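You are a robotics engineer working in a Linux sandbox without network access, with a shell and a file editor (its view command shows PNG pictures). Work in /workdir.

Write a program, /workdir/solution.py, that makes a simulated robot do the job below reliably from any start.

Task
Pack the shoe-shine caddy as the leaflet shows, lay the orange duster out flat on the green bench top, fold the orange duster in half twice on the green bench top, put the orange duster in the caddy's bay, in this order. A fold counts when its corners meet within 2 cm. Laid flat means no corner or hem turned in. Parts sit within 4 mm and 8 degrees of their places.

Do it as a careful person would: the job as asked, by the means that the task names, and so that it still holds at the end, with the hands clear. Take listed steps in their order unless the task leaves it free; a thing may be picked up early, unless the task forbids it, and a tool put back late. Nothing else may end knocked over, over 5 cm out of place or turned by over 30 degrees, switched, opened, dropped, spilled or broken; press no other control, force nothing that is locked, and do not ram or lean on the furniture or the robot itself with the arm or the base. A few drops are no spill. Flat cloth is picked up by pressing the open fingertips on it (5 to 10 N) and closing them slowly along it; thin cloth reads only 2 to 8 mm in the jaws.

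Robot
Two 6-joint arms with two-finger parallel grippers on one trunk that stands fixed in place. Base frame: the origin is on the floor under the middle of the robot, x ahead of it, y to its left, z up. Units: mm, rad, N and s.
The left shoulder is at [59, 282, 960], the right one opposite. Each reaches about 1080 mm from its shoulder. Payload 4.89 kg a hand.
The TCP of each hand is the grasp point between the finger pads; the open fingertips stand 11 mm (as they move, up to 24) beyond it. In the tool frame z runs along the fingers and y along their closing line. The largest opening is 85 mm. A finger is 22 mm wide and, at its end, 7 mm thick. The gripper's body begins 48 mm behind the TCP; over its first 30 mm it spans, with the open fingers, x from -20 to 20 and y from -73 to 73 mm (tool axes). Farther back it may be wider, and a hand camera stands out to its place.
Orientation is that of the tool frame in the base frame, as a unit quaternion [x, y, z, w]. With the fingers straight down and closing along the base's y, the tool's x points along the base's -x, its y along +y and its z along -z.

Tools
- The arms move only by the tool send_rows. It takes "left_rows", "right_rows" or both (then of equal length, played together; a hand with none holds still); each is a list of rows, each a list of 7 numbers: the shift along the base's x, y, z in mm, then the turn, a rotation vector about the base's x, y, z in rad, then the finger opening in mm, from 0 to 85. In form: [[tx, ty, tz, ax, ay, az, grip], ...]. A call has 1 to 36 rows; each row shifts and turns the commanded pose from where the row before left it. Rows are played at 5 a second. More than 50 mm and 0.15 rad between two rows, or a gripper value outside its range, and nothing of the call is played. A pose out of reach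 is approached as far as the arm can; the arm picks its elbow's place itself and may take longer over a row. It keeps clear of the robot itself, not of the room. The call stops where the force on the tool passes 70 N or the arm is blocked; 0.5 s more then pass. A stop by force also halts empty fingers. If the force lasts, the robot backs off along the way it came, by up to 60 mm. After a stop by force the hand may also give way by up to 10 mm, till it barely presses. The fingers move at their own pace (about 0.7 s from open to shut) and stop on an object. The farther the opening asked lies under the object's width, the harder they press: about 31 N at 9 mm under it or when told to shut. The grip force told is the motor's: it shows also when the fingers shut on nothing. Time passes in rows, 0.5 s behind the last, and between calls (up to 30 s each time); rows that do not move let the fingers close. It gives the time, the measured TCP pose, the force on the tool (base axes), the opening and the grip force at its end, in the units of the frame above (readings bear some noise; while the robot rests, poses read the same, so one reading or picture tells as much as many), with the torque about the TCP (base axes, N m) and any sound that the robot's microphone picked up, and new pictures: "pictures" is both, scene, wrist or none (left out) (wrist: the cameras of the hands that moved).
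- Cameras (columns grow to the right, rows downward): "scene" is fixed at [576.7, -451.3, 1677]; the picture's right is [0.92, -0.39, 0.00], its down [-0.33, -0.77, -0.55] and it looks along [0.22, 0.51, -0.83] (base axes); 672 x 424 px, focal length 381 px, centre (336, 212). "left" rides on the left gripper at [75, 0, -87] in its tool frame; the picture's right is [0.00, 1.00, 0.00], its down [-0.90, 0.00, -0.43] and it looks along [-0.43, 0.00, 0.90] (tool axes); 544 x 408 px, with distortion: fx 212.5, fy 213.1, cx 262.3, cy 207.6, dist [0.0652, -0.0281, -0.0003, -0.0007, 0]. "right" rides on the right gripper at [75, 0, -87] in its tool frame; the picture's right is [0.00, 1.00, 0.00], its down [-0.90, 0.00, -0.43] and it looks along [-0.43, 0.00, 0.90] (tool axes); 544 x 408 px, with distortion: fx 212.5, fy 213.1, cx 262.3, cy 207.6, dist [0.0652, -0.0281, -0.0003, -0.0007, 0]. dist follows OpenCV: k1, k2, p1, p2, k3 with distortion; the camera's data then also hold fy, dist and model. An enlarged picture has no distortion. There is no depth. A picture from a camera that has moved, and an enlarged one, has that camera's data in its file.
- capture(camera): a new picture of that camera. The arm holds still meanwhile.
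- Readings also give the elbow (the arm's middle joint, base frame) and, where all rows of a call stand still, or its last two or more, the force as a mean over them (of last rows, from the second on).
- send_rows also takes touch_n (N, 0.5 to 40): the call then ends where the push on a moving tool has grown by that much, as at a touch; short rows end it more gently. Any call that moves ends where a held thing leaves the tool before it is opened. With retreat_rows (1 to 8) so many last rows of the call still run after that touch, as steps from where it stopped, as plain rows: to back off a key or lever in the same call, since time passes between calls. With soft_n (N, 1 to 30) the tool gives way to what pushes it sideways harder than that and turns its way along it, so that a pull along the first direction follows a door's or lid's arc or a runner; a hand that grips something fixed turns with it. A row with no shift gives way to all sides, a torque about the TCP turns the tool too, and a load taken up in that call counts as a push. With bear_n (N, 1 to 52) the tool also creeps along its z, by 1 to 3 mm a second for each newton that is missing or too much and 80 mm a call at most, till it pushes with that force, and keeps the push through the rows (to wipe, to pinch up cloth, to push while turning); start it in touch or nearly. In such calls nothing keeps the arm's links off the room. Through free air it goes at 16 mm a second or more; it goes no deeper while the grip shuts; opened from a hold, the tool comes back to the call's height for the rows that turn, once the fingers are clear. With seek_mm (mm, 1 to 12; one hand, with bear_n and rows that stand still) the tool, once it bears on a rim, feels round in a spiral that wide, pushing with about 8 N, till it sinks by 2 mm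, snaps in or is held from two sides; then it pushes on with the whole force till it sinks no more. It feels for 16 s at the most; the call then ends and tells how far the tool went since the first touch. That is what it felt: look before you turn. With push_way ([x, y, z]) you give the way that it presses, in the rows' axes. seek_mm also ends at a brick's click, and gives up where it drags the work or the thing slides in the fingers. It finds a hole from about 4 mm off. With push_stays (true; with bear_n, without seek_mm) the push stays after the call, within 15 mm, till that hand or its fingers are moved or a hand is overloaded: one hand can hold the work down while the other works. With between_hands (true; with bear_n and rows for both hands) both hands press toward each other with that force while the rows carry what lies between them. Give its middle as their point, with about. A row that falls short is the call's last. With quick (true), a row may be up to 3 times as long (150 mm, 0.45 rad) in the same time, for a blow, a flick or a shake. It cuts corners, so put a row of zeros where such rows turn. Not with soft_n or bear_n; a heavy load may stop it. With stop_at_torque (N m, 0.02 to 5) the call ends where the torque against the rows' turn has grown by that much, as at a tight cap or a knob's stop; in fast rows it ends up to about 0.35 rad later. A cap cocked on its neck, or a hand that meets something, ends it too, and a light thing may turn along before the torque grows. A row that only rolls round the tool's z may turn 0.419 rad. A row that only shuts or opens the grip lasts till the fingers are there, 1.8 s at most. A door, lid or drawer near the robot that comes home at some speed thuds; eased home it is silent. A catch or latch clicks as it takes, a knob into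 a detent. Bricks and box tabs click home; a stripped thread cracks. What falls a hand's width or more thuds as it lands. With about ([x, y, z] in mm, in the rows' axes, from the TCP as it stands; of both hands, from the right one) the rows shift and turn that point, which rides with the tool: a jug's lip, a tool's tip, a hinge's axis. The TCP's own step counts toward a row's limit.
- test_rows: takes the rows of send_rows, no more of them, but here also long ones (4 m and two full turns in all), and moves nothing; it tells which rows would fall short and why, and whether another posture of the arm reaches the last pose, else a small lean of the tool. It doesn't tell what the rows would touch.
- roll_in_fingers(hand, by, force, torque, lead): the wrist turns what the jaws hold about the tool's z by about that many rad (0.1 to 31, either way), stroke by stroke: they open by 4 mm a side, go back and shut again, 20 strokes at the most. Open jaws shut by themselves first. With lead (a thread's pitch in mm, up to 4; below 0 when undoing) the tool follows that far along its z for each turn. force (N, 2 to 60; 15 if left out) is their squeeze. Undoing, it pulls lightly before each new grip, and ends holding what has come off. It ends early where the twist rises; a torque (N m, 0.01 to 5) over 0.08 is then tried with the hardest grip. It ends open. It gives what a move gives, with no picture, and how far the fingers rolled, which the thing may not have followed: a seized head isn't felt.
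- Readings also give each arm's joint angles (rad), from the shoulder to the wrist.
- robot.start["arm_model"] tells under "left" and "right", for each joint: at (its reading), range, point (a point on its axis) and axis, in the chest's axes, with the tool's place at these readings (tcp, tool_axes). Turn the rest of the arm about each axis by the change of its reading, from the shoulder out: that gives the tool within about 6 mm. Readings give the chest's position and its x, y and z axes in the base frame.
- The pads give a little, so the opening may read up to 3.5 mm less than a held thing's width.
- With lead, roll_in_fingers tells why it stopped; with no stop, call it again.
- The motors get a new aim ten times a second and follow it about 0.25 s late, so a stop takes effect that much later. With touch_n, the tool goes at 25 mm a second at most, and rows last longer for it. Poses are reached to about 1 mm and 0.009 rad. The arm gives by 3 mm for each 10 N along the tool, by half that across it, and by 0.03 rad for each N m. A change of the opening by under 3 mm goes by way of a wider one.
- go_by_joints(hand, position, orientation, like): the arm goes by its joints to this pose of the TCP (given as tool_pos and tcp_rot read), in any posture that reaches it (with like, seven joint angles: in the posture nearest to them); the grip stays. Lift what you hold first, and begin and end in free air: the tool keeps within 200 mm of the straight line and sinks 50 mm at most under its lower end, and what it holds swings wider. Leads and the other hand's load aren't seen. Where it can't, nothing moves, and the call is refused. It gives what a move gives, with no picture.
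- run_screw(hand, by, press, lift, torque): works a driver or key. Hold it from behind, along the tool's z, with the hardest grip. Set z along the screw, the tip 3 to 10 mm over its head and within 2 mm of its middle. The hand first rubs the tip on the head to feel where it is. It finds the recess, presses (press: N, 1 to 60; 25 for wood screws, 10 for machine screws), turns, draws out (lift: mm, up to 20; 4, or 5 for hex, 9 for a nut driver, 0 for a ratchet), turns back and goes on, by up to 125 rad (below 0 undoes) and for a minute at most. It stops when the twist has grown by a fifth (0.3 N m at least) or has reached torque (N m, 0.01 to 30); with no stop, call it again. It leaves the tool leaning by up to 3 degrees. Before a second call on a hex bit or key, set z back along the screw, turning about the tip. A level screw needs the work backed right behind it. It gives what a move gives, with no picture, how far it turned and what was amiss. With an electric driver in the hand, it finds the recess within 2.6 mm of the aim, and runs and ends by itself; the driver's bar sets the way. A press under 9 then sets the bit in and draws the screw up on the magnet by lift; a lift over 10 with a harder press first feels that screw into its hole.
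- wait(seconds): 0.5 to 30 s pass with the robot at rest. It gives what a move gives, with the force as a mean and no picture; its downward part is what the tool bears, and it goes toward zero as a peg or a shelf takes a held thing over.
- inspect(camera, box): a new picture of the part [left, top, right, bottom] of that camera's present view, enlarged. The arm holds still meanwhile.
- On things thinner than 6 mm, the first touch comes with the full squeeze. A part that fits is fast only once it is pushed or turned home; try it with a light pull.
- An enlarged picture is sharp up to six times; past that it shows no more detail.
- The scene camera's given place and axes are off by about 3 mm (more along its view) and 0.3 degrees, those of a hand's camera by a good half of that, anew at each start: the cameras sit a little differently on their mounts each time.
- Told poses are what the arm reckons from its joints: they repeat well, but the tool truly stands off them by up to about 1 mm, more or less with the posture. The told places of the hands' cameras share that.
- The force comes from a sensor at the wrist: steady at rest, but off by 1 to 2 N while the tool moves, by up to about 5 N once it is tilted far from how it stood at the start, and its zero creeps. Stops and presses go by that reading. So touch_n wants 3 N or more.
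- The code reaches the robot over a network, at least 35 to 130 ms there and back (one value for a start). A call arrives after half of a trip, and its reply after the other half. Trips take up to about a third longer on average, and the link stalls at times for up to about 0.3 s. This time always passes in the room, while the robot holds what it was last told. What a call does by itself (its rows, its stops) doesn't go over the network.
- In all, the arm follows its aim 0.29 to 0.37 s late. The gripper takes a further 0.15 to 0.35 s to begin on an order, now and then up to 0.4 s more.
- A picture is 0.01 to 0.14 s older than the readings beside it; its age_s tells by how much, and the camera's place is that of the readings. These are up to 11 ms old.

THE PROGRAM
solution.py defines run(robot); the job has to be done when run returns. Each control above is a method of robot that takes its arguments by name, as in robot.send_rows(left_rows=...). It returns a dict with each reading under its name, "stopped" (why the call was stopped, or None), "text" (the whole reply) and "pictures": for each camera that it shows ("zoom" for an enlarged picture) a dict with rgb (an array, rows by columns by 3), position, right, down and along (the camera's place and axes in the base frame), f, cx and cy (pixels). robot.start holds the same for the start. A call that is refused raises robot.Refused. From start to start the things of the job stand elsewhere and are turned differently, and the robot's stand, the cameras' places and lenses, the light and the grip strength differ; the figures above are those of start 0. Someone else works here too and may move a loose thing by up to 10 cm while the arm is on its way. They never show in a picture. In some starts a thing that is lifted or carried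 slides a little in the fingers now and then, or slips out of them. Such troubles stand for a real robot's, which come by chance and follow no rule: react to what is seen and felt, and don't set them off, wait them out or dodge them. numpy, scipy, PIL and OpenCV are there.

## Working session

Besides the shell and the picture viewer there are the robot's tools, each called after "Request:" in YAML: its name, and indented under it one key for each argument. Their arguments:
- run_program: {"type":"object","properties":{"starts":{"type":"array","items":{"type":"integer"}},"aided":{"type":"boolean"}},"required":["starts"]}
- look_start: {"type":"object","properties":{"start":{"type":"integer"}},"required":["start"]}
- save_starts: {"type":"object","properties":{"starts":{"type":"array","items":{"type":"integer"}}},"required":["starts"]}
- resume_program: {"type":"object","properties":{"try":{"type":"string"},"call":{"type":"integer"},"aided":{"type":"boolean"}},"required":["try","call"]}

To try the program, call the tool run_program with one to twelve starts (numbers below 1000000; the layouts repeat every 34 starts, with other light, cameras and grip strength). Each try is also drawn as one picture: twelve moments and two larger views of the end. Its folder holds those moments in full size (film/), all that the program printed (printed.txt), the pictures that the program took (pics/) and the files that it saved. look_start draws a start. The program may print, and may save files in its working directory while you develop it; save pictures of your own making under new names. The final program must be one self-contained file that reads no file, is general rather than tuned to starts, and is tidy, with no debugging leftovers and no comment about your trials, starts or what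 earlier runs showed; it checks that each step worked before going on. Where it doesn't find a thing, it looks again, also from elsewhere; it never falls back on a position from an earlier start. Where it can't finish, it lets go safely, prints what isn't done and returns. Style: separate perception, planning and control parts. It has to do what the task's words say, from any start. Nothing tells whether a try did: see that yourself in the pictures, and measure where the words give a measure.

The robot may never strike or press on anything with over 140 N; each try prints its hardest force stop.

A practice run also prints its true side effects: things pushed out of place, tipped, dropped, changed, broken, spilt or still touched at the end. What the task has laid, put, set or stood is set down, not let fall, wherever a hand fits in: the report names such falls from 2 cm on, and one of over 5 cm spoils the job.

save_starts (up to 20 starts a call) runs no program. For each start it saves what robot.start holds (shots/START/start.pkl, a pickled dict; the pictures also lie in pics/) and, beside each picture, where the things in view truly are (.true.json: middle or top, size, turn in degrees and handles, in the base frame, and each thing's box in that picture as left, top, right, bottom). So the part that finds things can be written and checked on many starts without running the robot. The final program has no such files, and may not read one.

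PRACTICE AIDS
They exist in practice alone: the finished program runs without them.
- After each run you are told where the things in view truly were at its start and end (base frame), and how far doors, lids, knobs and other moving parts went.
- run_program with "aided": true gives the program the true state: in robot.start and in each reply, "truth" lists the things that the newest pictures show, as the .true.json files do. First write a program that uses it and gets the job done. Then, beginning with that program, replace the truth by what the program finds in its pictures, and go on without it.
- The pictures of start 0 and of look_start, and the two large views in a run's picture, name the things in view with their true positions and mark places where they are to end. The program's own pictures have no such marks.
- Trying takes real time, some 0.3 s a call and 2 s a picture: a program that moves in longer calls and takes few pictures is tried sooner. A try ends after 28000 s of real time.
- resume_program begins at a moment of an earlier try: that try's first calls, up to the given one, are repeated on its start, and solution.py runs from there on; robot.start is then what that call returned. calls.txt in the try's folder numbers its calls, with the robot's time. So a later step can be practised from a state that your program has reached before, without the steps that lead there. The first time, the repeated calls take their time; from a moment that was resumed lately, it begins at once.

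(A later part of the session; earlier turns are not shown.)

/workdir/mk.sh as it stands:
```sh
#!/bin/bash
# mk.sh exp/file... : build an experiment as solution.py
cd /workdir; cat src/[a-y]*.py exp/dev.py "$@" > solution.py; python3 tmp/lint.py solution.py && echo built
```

```bash
cd /workdir; cat tmp/queue.txt; echo; cat exp/x1.py; echo ------; cat exp/rs.py; echo ------; cat exp/c0.py; wc -l src/*.py solution.py
```

```text
dict(side='D',shift=15)
dict(side='D',shift=0,opening=58)
dict(side='D',shift=-22)
dict(side='D',shift=35,opening=50)

def experiment(robot):
    F=resume(robot,f'024_start{START}'); H=F.hands; V=pop(); spine=unit(np.array([-.88,.48])); way=unit(np.array([.48,.88]))
    side=V.pop('side'); sh=V.pop('shift',0); STOW.update(V)
    out,to=dict(A=(-way,spine),B=(spine,-way),C=(-spine,way),D=(way,-spine))[side]
    d=F.look(np.array([870.,410.]))
    hd=plan_stow(F.arms,F.scene,d,out,sh*to); (h,p),=hd.pinches.items()
    F.take(hd); F.carry({h:hd.paths[h][:3]},step=25); print('lifted',h,H.width(h)); pic(H,h,(122,110,402,320))
    F.carry({h:hd.paths[h][3:]},step=25); print('laid',H.width(h),H.force(h))
    P=hd.paths[h]; w=unit((P[-1].pos-P[-3].pos)[:2]); hd.pinches[h]=replace(p,inward=-w); F.unpinch(hd)
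    F.look(out_of(F.scene.caddy,at(BAY.middle,0))[:2],758); print('STOWED',*packet(w,left_of(w)))
    cn=turn2(wrap(angle_of(w)-angle_of(out)))@to; m=out_of(F.scene.caddy,at(BAY.middle,0))[:2]
    for a in (sh,52):
        F.smooth(m+66*w+a*cn,w,z=757,force=8); F.look(m,758); print('SMOOTH',*packet(w,cn))
------
import json
def resume(robot,name):
    global SPY,PLACE,VERB
    VERB=1; SPY=R=Spy(robot); PLACE=place=Workplace(R); sc=place.scene; T={}; note.f=1
    for c in ('scene','left','right'):
        for t in json.load(open(f'/workdir/shots/{START%34}/pics/000_{c}.true.json'))['things']: T[t['name']]=t
    b=np.array(T['green bench top']['top']); sc.bench=b[:2]-[355,695]; sc.caddy=frame_at((b[0]-135,b[1]-110,740),0)
    f=frame_at((b[0]+140,b[1]-40,740)); sc.leaflet=[(f@frame_at(turn=(0,LEAFLET_SLOPE,0)),Prism.box((0,90),(-250,250),(0,305)))]
    S=pickle.load(open(f'/workdir/runs/{name}/seen.pkl','rb')); place.hands.mounts=S[0][3]
    F=Folder(place); F.site=next(find_sites(place.arms,sc,F.last_seen)); return F
def heights(): return 'z',(own()[:,2]-741).astype(int),'sides',np.linalg.norm(own()-np.roll(own(),-1,0),axis=1).astype(int)
def run(robot):
    try: experiment(robot)
    except Trouble as e: print('GAVE UP',e)
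    finally: pickle.dump(SEEN,open('seen.pkl','wb')); SPY.save(); print('real',time.time()-SPY.t0)
def pop():
    L=open('/workdir/tmp/queue.txt').read().split('\n'); open('/workdir/tmp/queue.txt','w').write('\n'.join(L[1:])); print('VARIANT',L[0]); return eval(L[0])
def pic(H,h,box=(162,125,362,275)): H.sight(h,box)
def packet(way,spine):
    C=own(); P=(C-C[C[:,2].argmin()])[np.argsort(C[:,2])]; return spreadof(),np.c_[P[:,:2]@way,P[:,:2]@spine,P[:,2]][1:].round().astype(int).tolist()
def levers(F):
    "print where the load sits (mm toward the inner pad) at set and after sliding"
    H=F.hands; sl=F.slide_jaws
    def lever(h,p,n0):
        r0=SPY.hist[n0][3]; r=SPY.last; dF=np.array(r[h+'_force'])-r0[h+'_force']; dT=(np.array(r[h+'_ft_torque'])-r0[h+'_ft_torque'])*1000
        dT=dT-np.cross(23*H.pose(h).rot[:,2],dF); return f"{-dT[:2]@left_of(p.inward)/dF[2]:.0f}@{dF[2]:.0f}N"
    def slide(P,last):
        n0=max(i for i,e in enumerate(SPY.hist) if 'touch_n' in e[2])-1
        for h,p in P.items():
            if len(P)>1 or not p.step: return sl(P,last)
            out=[lever(h,p,n0)]
            mid=(p.opening+last)/2; sl(P,mid); out.append(lever(h,p,n0)); sl({h:replace(p,opening=mid)},last); out.append(lever(h,p,n0)); print('levers',out)
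    F.slide_jaws=slide
------
SPY=PLACE=None; SEEN=[]; VERB=0
np.set_printoptions(precision=1,suppress=True,linewidth=200)
def own(): return np.array(SPY.truth['orange duster']['own_corners'])
def which(p):
    d=np.linalg.norm(own()[:,:2]-p[:2],axis=1); return f'{d.argmin()}' if d.min()<22 else '-'
def note(tag,part=None,*a):
    R=SPY; H=PLACE.hands; head=f"[{R.n} {R.last['clock']:.0f}] {tag}"
    if tag=='seen':
        d=a[0]; t=R.truth['orange duster']; C=own(); SEEN.append((R.n,d.outline,t,PLACE.hands.mounts))
        print(head,f"share {d.share:.2f}/{t['lies_open']} top {t['top_z']:.0f}",np.round(np.r_[d.sides,d.diagonals]).astype(int) if d.share>.8 or hasattr(note,'f') else '','flat' if d.flat else '','' if d.whole else 'CUT',' '.join(f'{which(k.tip)}:{k.score:.1f}' for k in d.corners[:5]))
    elif tag=='plan': note.plan=' '.join(f"{h[0]}:{which(p.edge)}" for h,p in a[0].pinches.items())
    elif tag=='pinched': print(head,note.plan,*[f"w{H.width(h)} g{H.squeeze(h):.0f} lean{np.linalg.norm(H.pose(h).lean):.1f}" for h,p in a[0].pinches.items()])
    elif tag=='closed' and VERB: print(head,*[f"w{H.width(h)} g{H.squeeze(h):.0f} F{H.force(h)[2]:.0f}" for h in a[0].pinches])
    elif tag=='laid': print(head,*[f"{h[0]} w{H.width(h)} F{H.force(h)}" for h in a[0].pinches])
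    elif tag=='site': print(head,a[0].middle,a[0].yaw)
def gaps(way):
    C=own(); pairs=min(([(0,1),(2,3)],[(0,3),(1,2)]),key=lambda ps:sum(np.linalg.norm(C[i]-C[j]) for i,j in ps))
    out=[]
    for i,j in sorted(pairs,key=lambda p:-C[p[0],1]):
        v=(C[i]-C[j])*np.sign(C[i,2]-C[j,2]+1e-3); out.append(f'along {v[:2]@way:.0f} side {v[:2]@left_of(way):.0f} up {v[2]:.0f}')
    return ' | '.join(out)
def spreadof(): C=own(); return f'corner spread {np.linalg.norm(C[:,None]-C,axis=2).max():.0f}'
def cloth(place):
    F=Folder(place); d=F.flatten(); note.f=1
    d,way=F.fold(d,0); print('FOLD1',gaps(way))
    if d.share<0.45 or d.share>0.6: return
    d,way=F.fold(d,1); C=own(); print('FOLD2',spreadof(),((C-C[C[:,2].argmin()])[np.argsort(C[:,2])]@frame_at(yaw=angle_of(way))[:3,:3])[1:].round().tolist())
    if d.share>0.36: return
    d=F.stow(d,way); print('STOWED',spreadof(),into(place.scene.caddy,at(SPY.truth['orange duster']['centre'],0))[:2]-BAY.middle)
    18 src/a_head.py
   233 src/b_geom.py
   107 src/b_shapes.py
   145 src/c1_see.py
   230 src/c2_things.py
   143 src/c3_cloth.py
    75 src/d_arm.py
   352 src/e_plan.py
   307 src/f_cloth_plan.py
    99 src/g_control.py
   140 src/h_work.py
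   192 src/i_pack.py
   228 src/j_cloth.py
  2378 solution.py
  4647 total
```

```bash
cd /workdir; cat src/f_cloth_plan.py; echo ------; cat src/j_cloth.py
```

```text
# ======================================================================================
# Planning: the duster
# ======================================================================================

SIDES = {"left": 1.0, "right": -1.0}
CLOTH_Z = BENCH_Z + 2
ROLL_TILL = 24.0
ALONG_HEM = 13.0  # from a corner to the middle of the fingers that take it


def fingers_at(arm, point, yaw, width=0.0, lean=(0.0, 0.0), level=False):
    """The pose with the fingertips at a point, leant outward no more than the reach asks for; or None.
    With level, it leans only so that both fingertips stay equally high."""
    outward = unit((point - arm.base)[:2])
    way = heading(yaw) * np.sign(heading(yaw) @ outward) if level else outward
    for extra in np.arange(0, 0.62 if level else 1.1, 0.05):
        pose = Pose(np.zeros(3), yaw, lean + extra * way)
        low_corner = FINGER_HALF * abs(pose.rot[2, 0]) * UP
        pose = pose.moved(point + low_corner - fingertip(width) * pose.rot[:, 2])
        if arm.reaches(pose) and arm.solve(pose)[0][2] > 0.42:
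            return pose
    return None


def tip_of(pose, width=0.0):
    return pose.pos + fingertip(width) * pose.rot[:, 2]


def paths_are_clear(arms, scene, paths, width, margin=4.0):
    """Whether hands that go through their poses in step keep clear of each other and of the things."""
    if any(pose is None for path in paths.values() for pose in path):
        return False
    fixed = [(frame, piece) for frame, piece in scene.things() + scene.room() + [TRUNK] if piece is not BENCH_TOP]
    for poses in zip(*paths.values()):
        poses = dict(zip(paths, poses))
        for hand, pose in poses.items():
            second = arms[other(hand)]
            pieces = arm_pieces(second, poses.get(other(hand)) or parked_pose(second, scene))
            crowded = len(poses) > 1 and np.linalg.norm((pose.pos - second.base)[:2]) < 315
            if crowded or clearance(arms[hand], pose, width, fixed + pieces) < margin:
                return False
    return True


def leaning_cost(paths):
    return sum(max(pose.lean @ pose.lean for pose in path) for path in paths.values())


@dataclass(frozen=True, eq=False)
class Pinch:
    """A hold on the duster: the jaws close along `inward`, from a hem or fold at `edge` into the cloth."""
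    edge: np.ndarray
    inward: np.ndarray
    opening: float = 36.0
    outside: float = 0.0  # how far beyond the edge the outer pad comes down
    force: float = 7.0
    even: bool = False  # whether both fingertips move as the jaws close; else the inner one stays
    step: float = 0.0  # how much lower the outer fingertip has to be, to touch the bench beside a stack
    z: float = CLOTH_Z

    def roll(self, opening):
        return self.step / (max(opening, ROLL_TILL) + 7)

    @property
    def taken(self):
        """The length of cloth that ends up between the pads."""
        return self.opening - self.outside

    def poses(self, arm):
        """The poses that set the open fingertips on it, the camera on one side or the other."""
        point = at(self.edge + (self.opening / 2 - self.outside) * self.inward, self.z)
        yaws = (wound(arm, Pose(point, angle_of(self.inward) + turn)).yaw for turn in (np.pi / 2, -np.pi / 2))
        poses = (fingers_at(arm, point, yaw, self.opening, self.roll(self.opening) * self.inward, True) for yaw in yaws)
        return [pose for pose in poses if pose and hover(arm, pose)]


@dataclass
class Handling:
    """One hand or two pinch the duster and take it along their paths."""
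    pinches: dict
    grips: dict
    paths: dict
    cost: float

    @property
    def force(self):
        return max(pinch.force for pinch in self.pinches.values())


def best_handling(arms, scene, pinches, paths_for, width=0.0):
    """The easiest way to take these pinches along paths_for(grips), or None."""
    handlings = []
    for poses in itertools.product(*(pinch.poses(arms[hand]) for hand, pinch in pinches.items())):
        grips = dict(zip(pinches, poses))
        paths = paths_for(grips)
        whole = {hand: [hover(arms[hand], grips[hand]), grips[hand], *paths[hand]] for hand in grips}
        if paths_are_clear(arms, scene, whole, max(width, *(pinch.opening for pinch in pinches.values()))):
            cost = sum(6 * grips[hand].lean @ grips[hand].lean + max(strain(arms[hand], pose) for pose in path) / 8
                       for hand, path in whole.items())
            handlings.append(Handling(pinches, grips, paths, cost + leaning_cost(paths)))
    return min(handlings, key=lambda handling: handling.cost, default=None)


@dataclass(frozen=True, eq=False)
class Site:
    """A free square of the bench, on which the duster is drawn out."""
    middle: np.ndarray
    yaw: float

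    # Where the fingertips pass as they draw it toward the robot or away: ahead of the middle, and over the bench.
    INWARD = ((175, 285), (95, 215), (15, 130), (-65, 55), (-125, 14))
    OUTWARD = tuple((20 - ahead, height) for ahead, height in INWARD)

    def point(self, ahead, left, height):
        return at(self.middle + turn2(self.yaw) @ (ahead, left), BENCH_Z + height)

    def paths(self, arms, yaws, span, stations):
        """Each hand's poses through some stations, the two a span apart."""
        return {hand: [fingers_at(arms[hand], self.point(ahead, SIDES[hand] * span / 2, height), yaw)
                       for ahead, height in stations] for hand, yaw in yaws.items()}


def find_sites(arms, scene, near):
    """Sites that both hands can work on, the best first; those beside `near` are liked better."""
    half = DUSTER_SIDE / 2
    rim = Prism(half, half, 0, 0).rim(0)[:, :2]
    rim = np.linspace(rim, np.roll(rim, 1, 0), 7).reshape(-1, 2)
    roomy = []
    for middle in Grid(scene.bench + half, scene.bench + BENCH_SIZE - half, 25.0).points(0)[..., :2].reshape(-1, 2):
        for yaw in (-0.5, -0.25, 0.0, 0.25, 0.5) if abs(middle[1]) < 520 and 400 < middle[0] < 900 else ():
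            points = middle + rim @ turn2(yaw).T
            if scene.on_bench(points, 40).all():
                points = np.c_[points, np.full(len(points), BENCH_Z + 10)]
                room = min(piece.distance(into(frame, points)).min() for frame, piece in scene.things())
                if room > 35:
                    roomy.append((Site(middle, yaw), room))

    def cost(site, room):
        far = max(np.linalg.norm((site.point(half, SIDES[hand] * half, 0) - arms[hand].base)[:2]) for hand in HANDS)
        close = min(np.linalg.norm((site.point(-half, SIDES[hand] * half, 0) - arms[hand].base)[:2]) for hand in HANDS)
        across = np.prod(into(scene.caddy, [at(site.middle, 0), at(near, 0)])[:, 1]) < 0
        return (max(far - 840, 0) ** 2 + max(400 - close, 0) ** 2) / 100 ** 2 + (max(90 - room, 0) / 50) ** 2 + 1.5 * across + site.yaw ** 2

    for site, _ in sorted(roomy, key=lambda one: cost(*one)):
        yaws = {hand: site.yaw - SIDES[hand] * np.pi / 2 for hand in HANDS}
        if paths_are_clear(arms, scene, site.paths(arms, yaws, DUSTER_SIDE, site.INWARD + site.OUTWARD), 40, 15):
            yield site


def corner_pinch(corner, toward, **how):
    """The pinch at a corner that has the hem leading toward a point along the pads, and that hem's way."""
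    hems = [turn2(turn) @ corner.inward for turn in (np.pi / 4, -np.pi / 4)]
    inward, along = sorted(hems, key=lambda hem: hem @ (toward - corner.tip))
    if corner.before @ corner.after > 0.5 or corner.score < 0.15:
        along = left_of(corner.inward) * np.sign(left_of(corner.inward) @ (toward - corner.tip))
        return Pinch(corner.tip, corner.inward, opening=44.0), along
    return Pinch(corner.tip + ALONG_HEM * along, inward, **how), along


def plan_spread(arms, scene, site, left, right):
    """Lift the duster by two corners till it hangs over the site; also gives the stations to draw it
    out by, so that the side which was up stays up."""
    (pinch_left, hem_left), (pinch_right, hem_right) = corner_pinch(left, right.tip), corner_pinch(right, left.tip)
    hems = {"left": -hem_left, "right": hem_right}
    draw = site.INWARD if cross2(pinch_left.inward + pinch_right.inward, left.tip - right.tip) > 0 else site.OUTWARD

    def paths_for(grips):
        tips = {hand: tip_of(pose)[:2] for hand, pose in grips.items()}
        middle, line = (tips["left"] + tips["right"]) / 2, tips["left"] - tips["right"]
        turn = wrap(site.yaw + np.pi / 2 - angle_of(line))
        goal = site.point(draw[0][0], 0, 0)
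        paths = {hand: [] for hand in HANDS}
        for share, height in ((0, 60), (0.1, 200), (0.3, 290), (0.55, 300), (0.8, 300), (1, draw[0][1])):
            for hand in HANDS:
                point = middle + share * (goal[:2] - middle) + SIDES[hand] * turn2(share * turn) @ line / 2
                yaw = grips[hand].yaw + share * (turn + wrap(angle_of(line) - angle_of(hems[hand])))
                paths[hand].append(fingers_at(arms[hand], at(point, BENCH_Z + height), yaw))
        return paths

    return best_handling(arms, scene, {"left": pinch_left, "right": pinch_right}, paths_for), draw


def pair_promise(duster, a, b):
    """How likely two tips are to be the ends of one hem, and to leave the duster flat when spread."""
    distance = np.linalg.norm(a.tip - b.tip)
    if distance < 95:
        return 0.0
    ends = [np.linalg.norm(duster.outline - corner.tip, axis=1).argmin() for corner in (a, b)]
    around = abs(wrap(ends[0] - ends[1], len(duster.outline)))
    one_hem = abs(around - DUSTER_SIDE) < 25 and distance > 0.85 * around
    return ((0.06 + a.score) * (0.06 + b.score) * min(distance / 180, 1.0)
            * (3.0 if one_hem else 0.05 if distance > DUSTER_SIDE + 15 else 1.0))


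def plan_spreads(arms, scene, site, duster, drawn):
    """Two-handed spreads that can be done, the most promising first. The duster was last drawn along
    `drawn`; what trailed then is more likely a true hem than what was held."""
    def promise(a, b):
        trailing = np.clip((duster.middle - (a.tip + b.tip) / 2) @ drawn / 130, -1, 1)
        return pair_promise(duster, a, b) * (1 + 0.4 * unit(a.tip - b.tip) @ across) * 2.0 ** trailing

    across = left_of(heading(site.yaw))
    pairs = [(a, b) for a, b in itertools.permutations(duster.corners[:8], 2)
             if unit(a.tip - b.tip) @ across > -0.3 and promise(a, b) > 0]
    for left, right in sorted(pairs, key=lambda pair: -promise(*pair))[:24]:
        handling, draw = plan_spread(arms, scene, site, left, right)
        if handling:
            yield handling, draw


def plan_move(arms, scene, site, pinch):
    """Take the duster up with one hand and draw it out over the site, passing over the bay if need be."""
    def paths_for(grips):
        (hand, grip), = grips.items()
        points = [at(pinch.edge, BENCH_Z + 80), at(pinch.edge, BENCH_Z + 330)]
        if np.prod(into(scene.caddy, [at(site.middle, 0), points[0]])[:, 1]) < 0:
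            side = np.sign(into(scene.caddy, points[0])[1])
            points += [out_of(scene.caddy, (-120, y, 400)) for y in (190 * side, 0, -190 * side)]
        points += [site.point(ahead, 0, height) for ahead, height in ((175, 360), *site.INWARD)]
        return {hand: [fingers_at(arms[hand], point, grip.yaw) for point in points]}

    handlings = (best_handling(arms, scene, {hand: pinch}, paths_for) for hand in HANDS)
    return min(filter(None, handlings), key=lambda handling: handling.cost, default=None)


STROKE = (8.0, 78.0)  # the opening before and after


def plan_stroke(arms, scene, edge, way, force=5.0, z=CLOTH_Z):
    """One fingertip holds the duster down while the other smooths it out along a way and over its edge."""
    shut, wide = STROKE
    pinch = Pinch(edge - (wide - shut - 4) * way, -way, shut, force=force, z=z)

    def paths_for(grips):
        (hand, grip), = grips.items()
        return {hand: [grip.moved(at((wide - shut) / 2 * way, fingertip(wide) - fingertip(shut)))]}

    handlings = (best_handling(arms, scene, {hand: pinch}, paths_for, wide) for hand in HANDS)
    return min(filter(None, handlings), key=lambda handling: handling.cost, default=None)


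def easiest(handlings):
    return min(filter(None, handlings), key=lambda handling: handling.cost, default=None)


def plan_first_fold(arms, scene, duster):
    """Both hands lift the duster by its middle line till the halves hang, and draw it out doubled."""
    stations = ((0, 50, 0), (-40, 110, 0), (-100, 145, 0), (-45, 105, 0.2), (20, 48, 0.4), (68, 12, 0.6))

    def handling(line, ends):
        way = left_of(line)
        pinches = {hand: Pinch(spot, way, 38.0, 19.0, even=True) for hand, spot in ends.items()}
        return best_handling(arms, scene, pinches, lambda grips: {
            hand: [fingers_at(arms[hand], at(ends[hand] + ahead * way, CLOTH_Z + height), grip.yaw, lean=-pitch * way)
                   for ahead, height, pitch in stations] for hand, grip in grips.items()})

    middles = duster.side_middles
    lines = ((a, b, unit(b - a)) for a, b in zip(middles, np.roll(middles, 2, 0)))
    return easiest(handling(line, dict(zip(hands, (a + 30 * line, b - 30 * line))))
                   for a, b, line in lines for hands in (HANDS, HANDS[::-1]))


TURN = dict(opening=57.0, outside=5.0, force=13.0, pitch=0.8, low=14.0, short=5.0, high=0.85, sweep=0.0, shift=12.0, step=1.4)


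def plan_second_fold(arms, scene, duster, spine):
    """One hand takes both layers at a short end and turns it over like a page."""
    def handling(hand, start, end):
        way, half = unit(end - start), np.linalg.norm(end - start) / 2
        start = start + TURN["shift"] * spine
        pinch = Pinch(start, way, TURN["opening"], TURN["outside"], TURN["force"], step=TURN["step"])
        radius = half - pinch.taken
        stations = [(half - radius * np.cos(np.pi * share) - TURN["short"] * share,
                     (TURN["low"] - 2) * share + TURN["high"] * radius * np.sin(np.pi * share), TURN["pitch"] * share)
                    for share in np.linspace(0, 1, 9)[1:]]
        return best_handling(arms, scene, {hand: pinch}, lambda grips: {
            hand: [fingers_at(arms[hand], at(start + ahead * way, CLOTH_Z + height), grips[hand].yaw, lean=-pitch * way)
                   for ahead, height, pitch in stations]})

    ends = duster.side_middles[int(duster.sides[1] < duster.sides[0])::2]
    ends = ends[np.argsort(ends[:, 1])]
    return easiest(handling(hand, *pair) for hand in HANDS for pair in (ends, ends[::-1])[TURN.get("ends", slice(None))])


STOW = dict(opening=62.0, outside=6.0, force=14.0, step=4.0)


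def plan_stow(arms, scene, duster, outward, shift):
    """Take the folded duster by its side that lies toward `outward`, and draw it out in the bay."""
    side = (duster.side_middles @ outward).argmax()
    inward = left_of(unit(duster.tips[(side + 1) % 4] - duster.tips[side]))
    pinch = Pinch(duster.side_middles[side] + shift, inward, **STOW)
    end = 62 - pinch.taken

    def handling(hand, sense):
        turn = wrap(yaw_of(scene.caddy) - sense * np.pi / 2 - angle_of(inward))
        aside = (turn2(turn) @ shift) @ heading(yaw_of(scene.caddy))
        draw = ((end - 45, 170), (end - 45, CADDY_FLOOR + 70), (end - 22, CADDY_FLOOR + 36), (end, CADDY_FLOOR + 9))
        points = [out_of(scene.caddy, (BAY.middle[0] + aside, sense * y, z)) for y, z in draw]
        lift = [at(pinch.edge + (pinch.taken + ahead) * inward, BENCH_Z + z) for ahead, z in ((5, 30), (25, 90), (25, 170))]
        stations = [(point, 0) for point in lift] + [((lift[-1] + points[0]) / 2, 0.5)] + [(point, 1) for point in points]
        return best_handling(arms, scene, {hand: pinch}, lambda grips: {
            hand: [fingers_at(arms[hand], point, grips[hand].yaw + share * turn) for point, share in stations]})

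    return easiest(handling(hand, sense) for hand in HANDS for sense in (1, -1))
------


# ======================================================================================
# The job: the duster
# ======================================================================================

class Folder:
    """Lays the duster flat, folds it twice and puts it in the bay."""

    SPREADS = 8

    def __init__(self, place):
        self.place, self.hands, self.scene, self.arms = place, place.hands, place.scene, place.arms
        self.last_seen = out_of(self.scene.caddy, (-30, 290, 0))[:2]
        self.site = None
        self.drawn = np.zeros(2)

    def look(self, near=None, z=CLOTH_Z):
        """Find the duster, first where it should be."""
        spots = [self.last_seen if near is None else near]
        spots += [out_of(self.scene.caddy, (x, y, 0))[:2] for x, y in
                  ((-30, 290), (-30, -290), (-60, 0), (-30, 560), (220, 400), (-30, -480), (220, -380))]
        for spot in spots:
            for distance in (420, 490):
                hand = self.place.nearer_hand(spot)
                aim = spot + 0.1 * distance * unit(self.arms[hand].base[:2] - spot)
                sights = self.place.look(hand, aim, distance) or self.place.look(other(hand), aim, distance)
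                duster = find_duster(sights[0], self.scene, z) if sights else None
                if duster is None:
                    break
                self.last_seen = spot = duster.middle
                if duster.whole or distance > 420:
                    note("seen", None, duster)
                    return duster
        raise Trouble("the duster is not to be seen")

    def press_down(self, openings, force):
        for _ in range(3):
            self.hands.work_jaws({hand: [opening] * 4 for hand, opening in openings.items()}, bear_n=force, push_way=[0, 0, -1])
            if min(self.hands.force(hand)[2] for hand in openings) > 0.6 * force:
                break

    def set_fingertips(self, handling):
        """Press the fingertips on the cloth, as far apart as each pinch begins."""
        hands, grips = self.hands, handling.grips
        openings = {hand: pinch.opening for hand, pinch in handling.pinches.items()}
        note("plan", None, handling)
        self.place.bring({hand: hover(self.arms[hand], grip) for hand, grip in grips.items()}, max(openings.values()))
        hands.move({hand: [grip.moved(25 * UP)] for hand, grip in grips.items()}, opening=openings)
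        hands.move({hand: [grip.moved(3 * UP)] for hand, grip in grips.items()}, step=8, touch_n=10)
        self.press_down(openings, handling.force)

    def slide_jaws(self, pinches, last, step=3.3):
        """Change the openings to `last` while pressing down."""
        count = 1 + int(min(abs(last - pinch.opening) for pinch in pinches.values()) / step)
        rows = {}
        for hand, pinch in pinches.items():
            widths = np.linspace(pinch.opening, last, count)
            rows[hand] = np.array([[*pinch.inward * (not pinch.even) * (a - b) / 2, fingertip(b) - fingertip(a),
                                    *left_of(pinch.inward) * (pinch.roll(a) - pinch.roll(b)), 0, b]
                                   for a, b in zip(widths, widths[1:])])
        self.hands.send(rows, bear_n=max(pinch.force for pinch in pinches.values()), push_way=[0, 0, -1])

    def take(self, handling):
        """Press the open fingertips on the cloth and close them along it."""
        hands, pinches = self.hands, handling.pinches
        self.set_fingertips(handling)
        self.slide_jaws(pinches, 9.0)
        hands.work_jaws({hand: [0] for hand in pinches})
        note("closed", None, handling)
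        for _ in range(3):
            if min(hands.squeeze(hand) for hand in pinches) > 12:
                break
            hands.send({hand: np.tile([0, 0, 0.4, 0, 0, 0, 0], (4, 1)) for hand in pinches})
            note("closed", None, handling)
        note("pinched", None, handling)
        self.check_hold(pinches)

    def smooth(self, edge, way, **how):
        handling = plan_stroke(self.arms, self.scene, edge, way, **how)
        if handling:
            hand, = handling.grips
            self.set_fingertips(handling)
            self.slide_jaws(handling.pinches, STROKE[1], 8)
            self.place.rise(hand, 70)

    def check_hold(self, hands):
        if min(self.hands.width(hand) for hand in hands) < 0.8:
            raise Trouble("the duster is not in the jaws")

    def carry(self, paths, step=35):
        self.place.follow(paths, step=step, rest=2)
        self.check_hold(paths)

    def release(self, ways, sweep, opening=28.0):
        """Open the jaws and sweep on, so that the hindmost finger unrolls what was pinched."""
        self.hands.work_jaws({hand: [opening] * 2 for hand in ways})
        paths = {}
        for hand, way in ways.items():
            pose = self.hands.pose(hand)
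            tip = tip_of(pose, opening)
            paths[hand] = [fingers_at(self.arms[hand], tip + at(ahead * way, rise), pose.yaw, opening, pose.lean) or pose
                           for ahead, rise in ((sweep, 0), (sweep + 8, 25), (sweep, 90))]
        self.hands.move(paths, step=18)

    def unpinch(self, handling):
        """Open the jaws as they were closed, so that the ruck between them lies down again, and lift them."""
        pinches = handling.pinches
        self.hands.send({hand: np.array([[*-pinch.inward * pinch.opening / 8, 0, 0, 0, 0, share * pinch.opening]
                                         for share in (0.3, 0.55, 0.8, 1.05)]) for hand, pinch in pinches.items()})
        self.hands.move({hand: [self.hands.pose(hand).moved(30 * UP)] for hand in pinches}, step=15)
        for hand in pinches:
            self.place.rise(hand, 60)

    def let_go(self):
        """Set down whatever the jaws still hold, and lift the hands clear."""
        holding = [hand for hand in HANDS if self.hands.opening[hand] == 0]
        if any(self.hands.width(hand) > 0.8 for hand in holding):
            hand = max(holding, key=self.hands.width)
            self.hands.work_jaws({other(hand): [40, 40]})
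            if self.hands.pose(hand).pos[2] > BENCH_Z + 60:
                self.place.rise(other(hand), 60)
                self.place.park(other(hand))
                path = self.site.paths(self.arms, {hand: self.hands.pose(hand).yaw}, 0, self.site.INWARD[2:])
                self.hands.move({hand: list(filter(None, path[hand]))}, step=35)
        self.hands.work_jaws({hand: [40, 40] for hand in HANDS})
        for hand in HANDS:
            if self.hands.pose(hand).pos[2] < BENCH_Z + 100:
                self.place.rise(hand, 80)

    def stretch(self, yaws, station):
        """Draw the hands apart till the cloth between them is taut; gives their span then."""
        hands, site = self.hands, self.site
        across = at(left_of(heading(site.yaw)), 0)

        def span():
            return (tip_of(hands.pose("left")) - tip_of(hands.pose("right"))) @ across

        def pull():
            return (hands.force("right") - hands.force("left")) @ across / 2

        slack = pull()
        for _ in range(6):
            paths = site.paths(self.arms, yaws, min(span() + 90, 375), [station])
            if span() > 370 or not paths_are_clear(self.arms, self.scene, paths, 0):
                break
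            hands.move(paths, step=2.5, touch_n=3)
            hands.work_jaws({hand: [0, 0, 0] for hand in HANDS})
            note("stretch", None, span(), pull(), slack)
            self.check_hold(HANDS)
            if pull() - slack > 1.5:
                return span() - (pull() - slack - 1.0) / 0.6
        return span()

    def spread(self, handling, draw):
        site = self.site
        self.take(handling)
        self.carry(handling.paths)
        yaws = {hand: path[-1].yaw for hand, path in handling.paths.items()}
        span = self.stretch(yaws, draw[0])
        for narrower in np.arange(0, span, 20):
            paths = site.paths(self.arms, yaws, span - narrower, draw)
            if paths_are_clear(self.arms, self.scene, paths, 30):
                self.carry(paths)
                self.drawn = heading(site.yaw) * np.sign(draw[-1][0])
                self.release({hand: self.drawn for hand in HANDS}, SPREAD_SWEEP)
                return
        raise Trouble("no room to draw the duster out")

    def move_over(self, duster, chance):
        """Take the duster up by some spot of its edge, and draw it out over the site."""
        outline = duster.outline
        for i in chance.integers(len(outline), size=30):
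            pinch = Pinch(outline[i], left_of(unit(outline[(i + 12) % len(outline)] - outline[i - 12])), 50.0)
            if handling := plan_move(self.arms, self.scene, self.site, pinch):
                self.take(handling)
                self.carry(handling.paths)
                self.release({hand: -heading(self.site.yaw) for hand in handling.grips}, 0)
                return
        raise Trouble("the duster can't be taken up")

    def flatten(self):
        chance, best, stale = np.random.default_rng(0), 0.0, 0
        duster = self.look()
        self.site = self.site or next(find_sites(self.arms, self.scene, duster.middle), None)
        if self.site is None:
            raise Trouble("no room to lay the duster out")
        note("site", None, self.site)
        for _ in range(self.SPREADS):
            if duster.flat:
                return duster
            best, stale = (duster.share, 0) if duster.share > min(best + 0.03, 0.85) else (best, stale + 1)
            try:
                spreads = list(itertools.islice(plan_spreads(self.arms, self.scene, self.site, duster, self.drawn), 2))
                if spreads and stale < 4:
                    self.spread(*spreads[-1 if stale == 2 else 0])
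                else:
                    best = 0.0
                    self.move_over(duster, chance)
            except Trouble as trouble:
                print(f"duster: {trouble}; looking again")
                self.let_go()
            duster = self.look(self.site.middle)
        raise Trouble("the duster does not lie flat")

    def fold(self, duster, handling, sweep):
        """Fold the duster in half; gives it as it then lies, and the way that it was drawn."""
        if handling is None:
            raise Trouble("no way to fold the duster where it lies")
        way = next(iter(handling.pinches.values())).inward
        self.take(handling)
        self.carry(handling.paths, step=25)
        note("laid", None, handling)
        self.release({hand: way for hand in handling.grips}, sweep, 22)
        return self.look(duster.middle), way

    def stow(self, duster, way):
        handling = plan_stow(self.arms, self.scene, duster, way)
        if handling is None:
            raise Trouble("no way to take the duster to the bay")
        self.take(handling)
        self.carry(handling.paths, step=25)
        note("laid", None, handling)
        self.release({hand: unit((path[-1].pos - path[-3].pos)[:2]) for hand, path in handling.paths.items()}, STOW_SWEEP)
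        return self.look(out_of(self.scene.caddy, at(BAY.middle, 0))[:2], BENCH_Z + CADDY_FLOOR + 6)


SPREAD_SWEEP, STOW_SWEEP = 20.0, 10.0
```

```bash
cd /workdir; ./mk.sh exp/c0.py exp/rs.py exp/x1.py; cat src/c3_cloth.py; cat exp/dev.py
```

```text
built

# ======================================================================================
# Perception: the duster
# ======================================================================================

def orangeness(rgb):
    """Above zero on the duster, below it on the green bench; half-way at the border."""
    rgb = rgb.astype(np.float32)
    return (rgb[..., 0] - 1.1 * rgb[..., 1]) / (rgb[..., 0] + rgb[..., 1] + 20.0)


@dataclass
class Corner:
    """A sharp tip of the duster's outline. Its two sides run from it in the outline's sense."""
    tip: np.ndarray
    before: np.ndarray
    after: np.ndarray
    score: float

    @property
    def inward(self):
        return unit(self.before + self.after)


def trace_outline(mask, grid):
    """The largest outline of a mask, anticlockwise in the base frame, a point each mm."""
    contours, _ = cv2.findContours(mask.astype(np.uint8), cv2.RETR_EXTERNAL, cv2.CHAIN_APPROX_NONE)
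    if not contours:
        return None
    line = grid.place(max(contours, key=cv2.contourArea)[:, 0, ::-1])
    if len(line) < 50:
        return None
    line = ndimage.gaussian_filter1d(line, 1.0, axis=0, mode="wrap")
    if cv2.contourArea(line.astype(np.float32), True) < 0:
        line = line[::-1]
    line = np.vstack([line, line[:1]])
    run = np.r_[0, np.cumsum(np.linalg.norm(np.diff(line, axis=0), axis=1))]
    marks = np.arange(0, run[-1], 1.0)
    return np.c_[np.interp(marks, run, line[:, 0]), np.interp(marks, run, line[:, 1])]


def fit_line(points):
    """A point of the line, its way from the first point to the last, and the misfit."""
    middle = points.mean(0)
    _, spread, axes = np.linalg.svd(points - middle, full_matrices=False)
    way = axes[0] * np.sign((points[-1] - points[0]) @ axes[0])
    return middle, way, spread[1] / np.sqrt(len(points))


def cross2(a, b):
    return a[..., 0] * b[..., 1] - a[..., 1] * b[..., 0]


def find_corners(outline):
    """The outline's tips, best first: sharp, square ones with straight sides score near 1."""
    count = len(outline)
    back, forth = np.roll(outline, 9, 0) - outline, np.roll(outline, -9, 0) - outline
    bend = np.pi - np.arctan2(cross2(forth, back), np.sum(forth * back, 1)) % (2 * np.pi)
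    peaks = (bend == ndimage.maximum_filter1d(bend, 19, mode="wrap")) & (bend > 0.6)
    corners = []
    for i in np.flatnonzero(peaks):
        sides = [outline[(i + sense * np.arange(4, 46)) % count] for sense in (-1, 1)]
        (a, way_a, _), (b, way_b, _) = [fit_line(side[:16]) for side in sides]
        if cross2(way_b, way_a) < 0.25:
            continue
        tip = a + way_a * cross2(b - a, way_b) / cross2(way_a, way_b)
        (_, before, misfit_a), (_, after, misfit_b) = [fit_line(side) for side in sides]
        opening = np.arctan2(cross2(after, before), after @ before)
        blunt = max(np.linalg.norm(outline - tip, axis=1).min() - 1.0, 0.0)
        skew = (opening - np.pi / 2) / (0.3 if opening > np.pi / 2 else 0.5)
        flaws = skew ** 2 + (blunt / 1.5) ** 2 + (misfit_a ** 2 + misfit_b ** 2) / 1.2 ** 2
        corners.append(Corner(tip if blunt < 3 else outline[i], before, after, float(1 / (1 + flaws))))
    return sorted(corners, key=lambda corner: -corner.score)



@dataclass
class Duster:
    """The duster as it shows from above."""
    outline: np.ndarray
    whole: bool  # whether the sight took in all of it

    @cached_property
    def share(self):
        """The part of its full area that it covers."""
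        return cv2.contourArea(self.outline.astype(np.float32)) / DUSTER_SIDE ** 2

    @cached_property
    def middle(self):
        return (self.outline.min(0) + self.outline.max(0)) / 2

    @cached_property
    def corners(self):
        return find_corners(self.outline)

    @cached_property
    def tips(self):
        """The outermost points toward the corners of the smallest box round it, anticlockwise."""
        angle = np.radians(cv2.minAreaRect(self.outline.astype(np.float32))[2])
        ways = heading(angle + np.pi / 4 + np.arange(4) * np.pi / 2)
        return self.outline[(self.outline @ ways).argmax(0)]

    @property
    def sides(self):
        return np.linalg.norm(np.roll(self.tips, -1, 0) - self.tips, axis=1)

    @property
    def side_middles(self):
        return (np.roll(self.tips, -1, 0) + self.tips) / 2

    @property
    def diagonals(self):
        return np.linalg.norm(self.tips[:2] - self.tips[2:], axis=1)

    @property
    def flat(self):
        return (self.share > 0.96 and self.sides.min() > DUSTER_SIDE - 9
                and self.diagonals.min() > np.sqrt(2) * DUSTER_SIDE - 10)


def find_duster(sight, scene, z=BENCH_Z + 2):
    """The duster's outline on the level plane at height z, or None."""
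    coarse = Grid(scene.bench - 20, scene.bench + BENCH_SIZE, 4.0)
    hidden = sight.hidden.copy()
    for frame, piece in scene.things():
        if piece not in (BAY, *BAY_WALLS):
            sight.cover(hidden, out_of(frame, piece.corners))
    points = coarse.points(z)
    dye = sight.likeness["orange"] + sight.likeness["brown"] + sight.likeness["red"]
    orange = sight.shows(points, hidden) & (sight.sample(dye, points) > 0.5)
    cells = np.argwhere(largest_patch(ndimage.binary_opening(orange & scene.on_bench(points[..., :2]))))
    if len(cells) * coarse.step ** 2 < 3000:
        return None
    grid = Grid(coarse.place(cells.min(0)) - 120, coarse.place(cells.max(0)) + 120, 1.0)
    points = grid.points(z)
    shown = sight.shows(points, hidden)
    dyed = sight.sample(dye, points) > 0.5
    dyed = largest_patch(ndimage.binary_opening(dyed & shown & scene.on_bench(points[..., :2], -3), iterations=2))
    mask = ndimage.binary_dilation(dyed, iterations=4) & (orangeness(sight.sample(sight.rgb, points)) > 0.03)
    mask = ndimage.binary_opening(ndimage.binary_fill_holes(mask))
    outline = trace_outline(mask, grid)
    cut = ndimage.binary_dilation(mask, iterations=3) & ~sight.shows(points)
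    return None if outline is None else Duster(outline, not cut.any())

# ---------------- dev helpers ----------------
import time, pickle, os
START=int(os.getcwd().split("start")[-1]) if "start" in os.getcwd() else 0
class Spy:
    """wraps the robot: logs calls, keeps truth and pictures"""
    def __init__(s,robot,verbose=True):
        s._r=robot; s.start=robot.start; s.Refused=robot.Refused; s.n=0; s.t0=time.time(); s.log=[]; s.hist=[]; s.verbose=verbose
        s.truth={t['name']:t for t in robot.start.get('truth',[])}; s.last=robot.start
    def __getattr__(s,name):
        f=getattr(s._r,name)
        def call(**k):
            r=f(**k); s.n+=1
            if 'left_tool_pos' in r: s.last=r
            s.hist.append((s.n,name,k,{a:b for a,b in r.items() if a!='pictures'}))
            s.truth.update({t['name']:t for t in r.get('truth',[])})
            for c,p in (r.get('pictures') or {}).items(): s.log.append((s.n,c,p,r.get('truth')))
            known=('left_','right_','clock','chest','left joints allow','right joints allow')
            extra=[l for l in r['text'].split('\n') if not l.startswith(known) and 'of its own' not in l and l.strip()]
            extra=[l for l in extra if 'changed by as much' not in l and 'stops so far' not in l and 'hardest press' not in l]
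            if extra and s.verbose and name not in('capture','inspect'): print('      call',s.n,name,'|'.join(extra)[:75])
            return r
        return call
    def save(s): pickle.dump(s.log,open('log.pkl','wb')); pickle.dump(s.hist,open('hist.pkl','wb'))
    def show(s,tag,*hs):
        l=s.last; print(f"[{s.n} t={l['clock']} real={time.time()-s.t0:.0f}]",tag,*[f"{h[0].upper()} {l[h+'_tool_pos']} F{l[h+'_force']} w{l[h+'_gripper_width']} gf{l[h+'_gripper_force']}" for h in hs])
    def duster(s,quiet=False):
        d=s.truth.get('orange duster')
        if d and not quiet:
            C=np.array(d['own_corners']); print('     duster own',C.astype(int).tolist(),'sides',np.linalg.norm(C-np.roll(C,-1,0),axis=1).astype(int).tolist(),'top',d['top_z'],'open',d['lies_open'])
        return d
_logf=open('dev.txt','a',buffering=1)
import builtins
def print(*a,**k): builtins.print(*a,**k,file=_logf)
```

Request:
resume_program:
  try: "042_start2"
  call: 126
  aided: true

```text
start 2: the program ran to its end; ended at 393 s after 39 calls; force stops 0; side effects: none; picture: runs/054_start2/film.png
truly, at the start (base frame, mm): black wax tin middle [794.0, -361.0, 753.0], turned -137.0 degrees; brown wax tin middle [656.0, -253.0, 753.0], turned -10.0 degrees; cream wax tin middle [1048.0, -280.0, 753.0], turned -107.0 degrees; black dauber middle [892.0, -260.0, 768.0], turned 122.0 degrees; brown dauber middle [695.0, -320.0, 768.0], turned 143.0 degrees; cream dauber middle [676.0, -435.0, 768.0], turned 160.0 degrees; blue cream pot middle [750.0, -489.0, 763.0], turned -116.0 degrees; red cream pot middle [625.0, -330.0, 763.0], turned 87.0 degrees; black buffing brush middle [774.0, -265.0, 758.0], turned 3.0 degrees; brown buffing brush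 middle [920.0, -412.0, 758.0], turned 37.0 degrees; orange duster middle [789.0, 240.0, 755.0], its own corners [[868.0, 308.0, 745.0], [863.0, 229.0, 741.0], [800.0, 120.0, 774.0], [672.0, 299.0, 745.0]], 37% lying open; green bench top top [930.0, 100.0, 740.0], turned -90.0 degrees; caddy's bay top [702.0, -10.0, 752.0], turned -90.0 degrees; shoe-shine caddy middle [795.0, -10.0, 758.0], turned -90.0 degrees
truly, at the end (base frame, mm): black wax tin middle [794.0, -361.0, 753.0], turned -137.0 degrees; brown wax tin middle [656.0, -253.0, 753.0], turned -10.0 degrees; cream wax tin middle [1048.0, -280.0, 753.0], turned -107.0 degrees; black dauber middle [892.0, -260.0, 768.0], turned 122.0 degrees; brown dauber middle [695.0, -320.0, 768.0], turned 143.0 degrees; cream dauber middle [676.0, -435.0, 768.0], turned 160.0 degrees; blue cream pot middle [750.0, -489.0, 763.0], turned -116.0 degrees; red cream pot middle [625.0, -330.0, 763.0], turned 87.0 degrees; black buffing brush middle [774.0, -265.0, 758.0], turned 3.0 degrees; brown buffing brush middle [920.0, -412.0, 758.0], turned 37.0 degrees; orange duster middle [707.0, 25.0, 762.0], its own corners [[782.0, 44.0, 753.0], [766.0, 80.0, 753.0], [766.0, 100.0, 758.0], [766.0, 43.0, 753.0]], 26% lying open; green bench top top [930.0, 100.0, 740.0], turned -90.0 degrees; caddy's bay top [702.0, -10.0, 752.0], turned -90.0 degrees; shoe-shine caddy middle [795.0, -10.0, 758.0], turned -90.0 degrees
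```

Request:
resume_program:
  try: "042_start2"
  call: 126
  aided: true

```text
start 2: the program ran to its end; ended at 389 s after 39 calls; force stops 0; side effects: none; picture: runs/055_start2/film.png
truly, at the start (base frame, mm): black wax tin middle [794.0, -361.0, 753.0], turned -137.0 degrees; brown wax tin middle [656.0, -253.0, 753.0], turned -10.0 degrees; cream wax tin middle [1048.0, -280.0, 753.0], turned -107.0 degrees; black dauber middle [892.0, -260.0, 768.0], turned 122.0 degrees; brown dauber middle [695.0, -320.0, 768.0], turned 143.0 degrees; cream dauber middle [676.0, -435.0, 768.0], turned 160.0 degrees; blue cream pot middle [750.0, -489.0, 763.0], turned -116.0 degrees; red cream pot middle [625.0, -330.0, 763.0], turned 87.0 degrees; black buffing brush middle [774.0, -265.0, 758.0], turned 3.0 degrees; brown buffing brush middle [920.0, -412.0, 758.0], turned 37.0 degrees; orange duster middle [789.0, 240.0, 755.0], its own corners [[868.0, 308.0, 745.0], [863.0, 229.0, 741.0], [800.0, 120.0, 774.0], [672.0, 299.0, 745.0]], 37% lying open; green bench top top [930.0, 100.0, 740.0], turned -90.0 degrees; caddy's bay top [702.0, -10.0, 752.0], turned -90.0 degrees; shoe-shine caddy middle [795.0, -10.0, 758.0], turned -90.0 degrees
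truly, at the end (base frame, mm): black wax tin middle [794.0, -361.0, 753.0], turned -137.0 degrees; brown wax tin middle [656.0, -253.0, 753.0], turned -10.0 degrees; cream wax tin middle [1048.0, -280.0, 753.0], turned -107.0 degrees; black dauber middle [892.0, -260.0, 768.0], turned 122.0 degrees; brown dauber middle [695.0, -320.0, 768.0], turned 143.0 degrees; cream dauber middle [676.0, -435.0, 768.0], turned 160.0 degrees; blue cream pot middle [750.0, -489.0, 763.0], turned -116.0 degrees; red cream pot middle [625.0, -330.0, 763.0], turned 87.0 degrees; black buffing brush middle [774.0, -265.0, 758.0], turned 3.0 degrees; brown buffing brush middle [920.0, -412.0, 758.0], turned 37.0 degrees; orange duster middle [723.0, 34.0, 761.0], its own corners [[813.0, 116.0, 767.0], [761.0, 1.0, 756.0], [777.0, 11.0, 763.0], [809.0, 114.0, 767.0]], 33% lying open; green bench top top [930.0, 100.0, 740.0], turned -90.0 degrees; caddy's bay top [702.0, -10.0, 752.0], turned -90.0 degrees; shoe-shine caddy middle [795.0, -10.0, 758.0], turned -90.0 degrees
```

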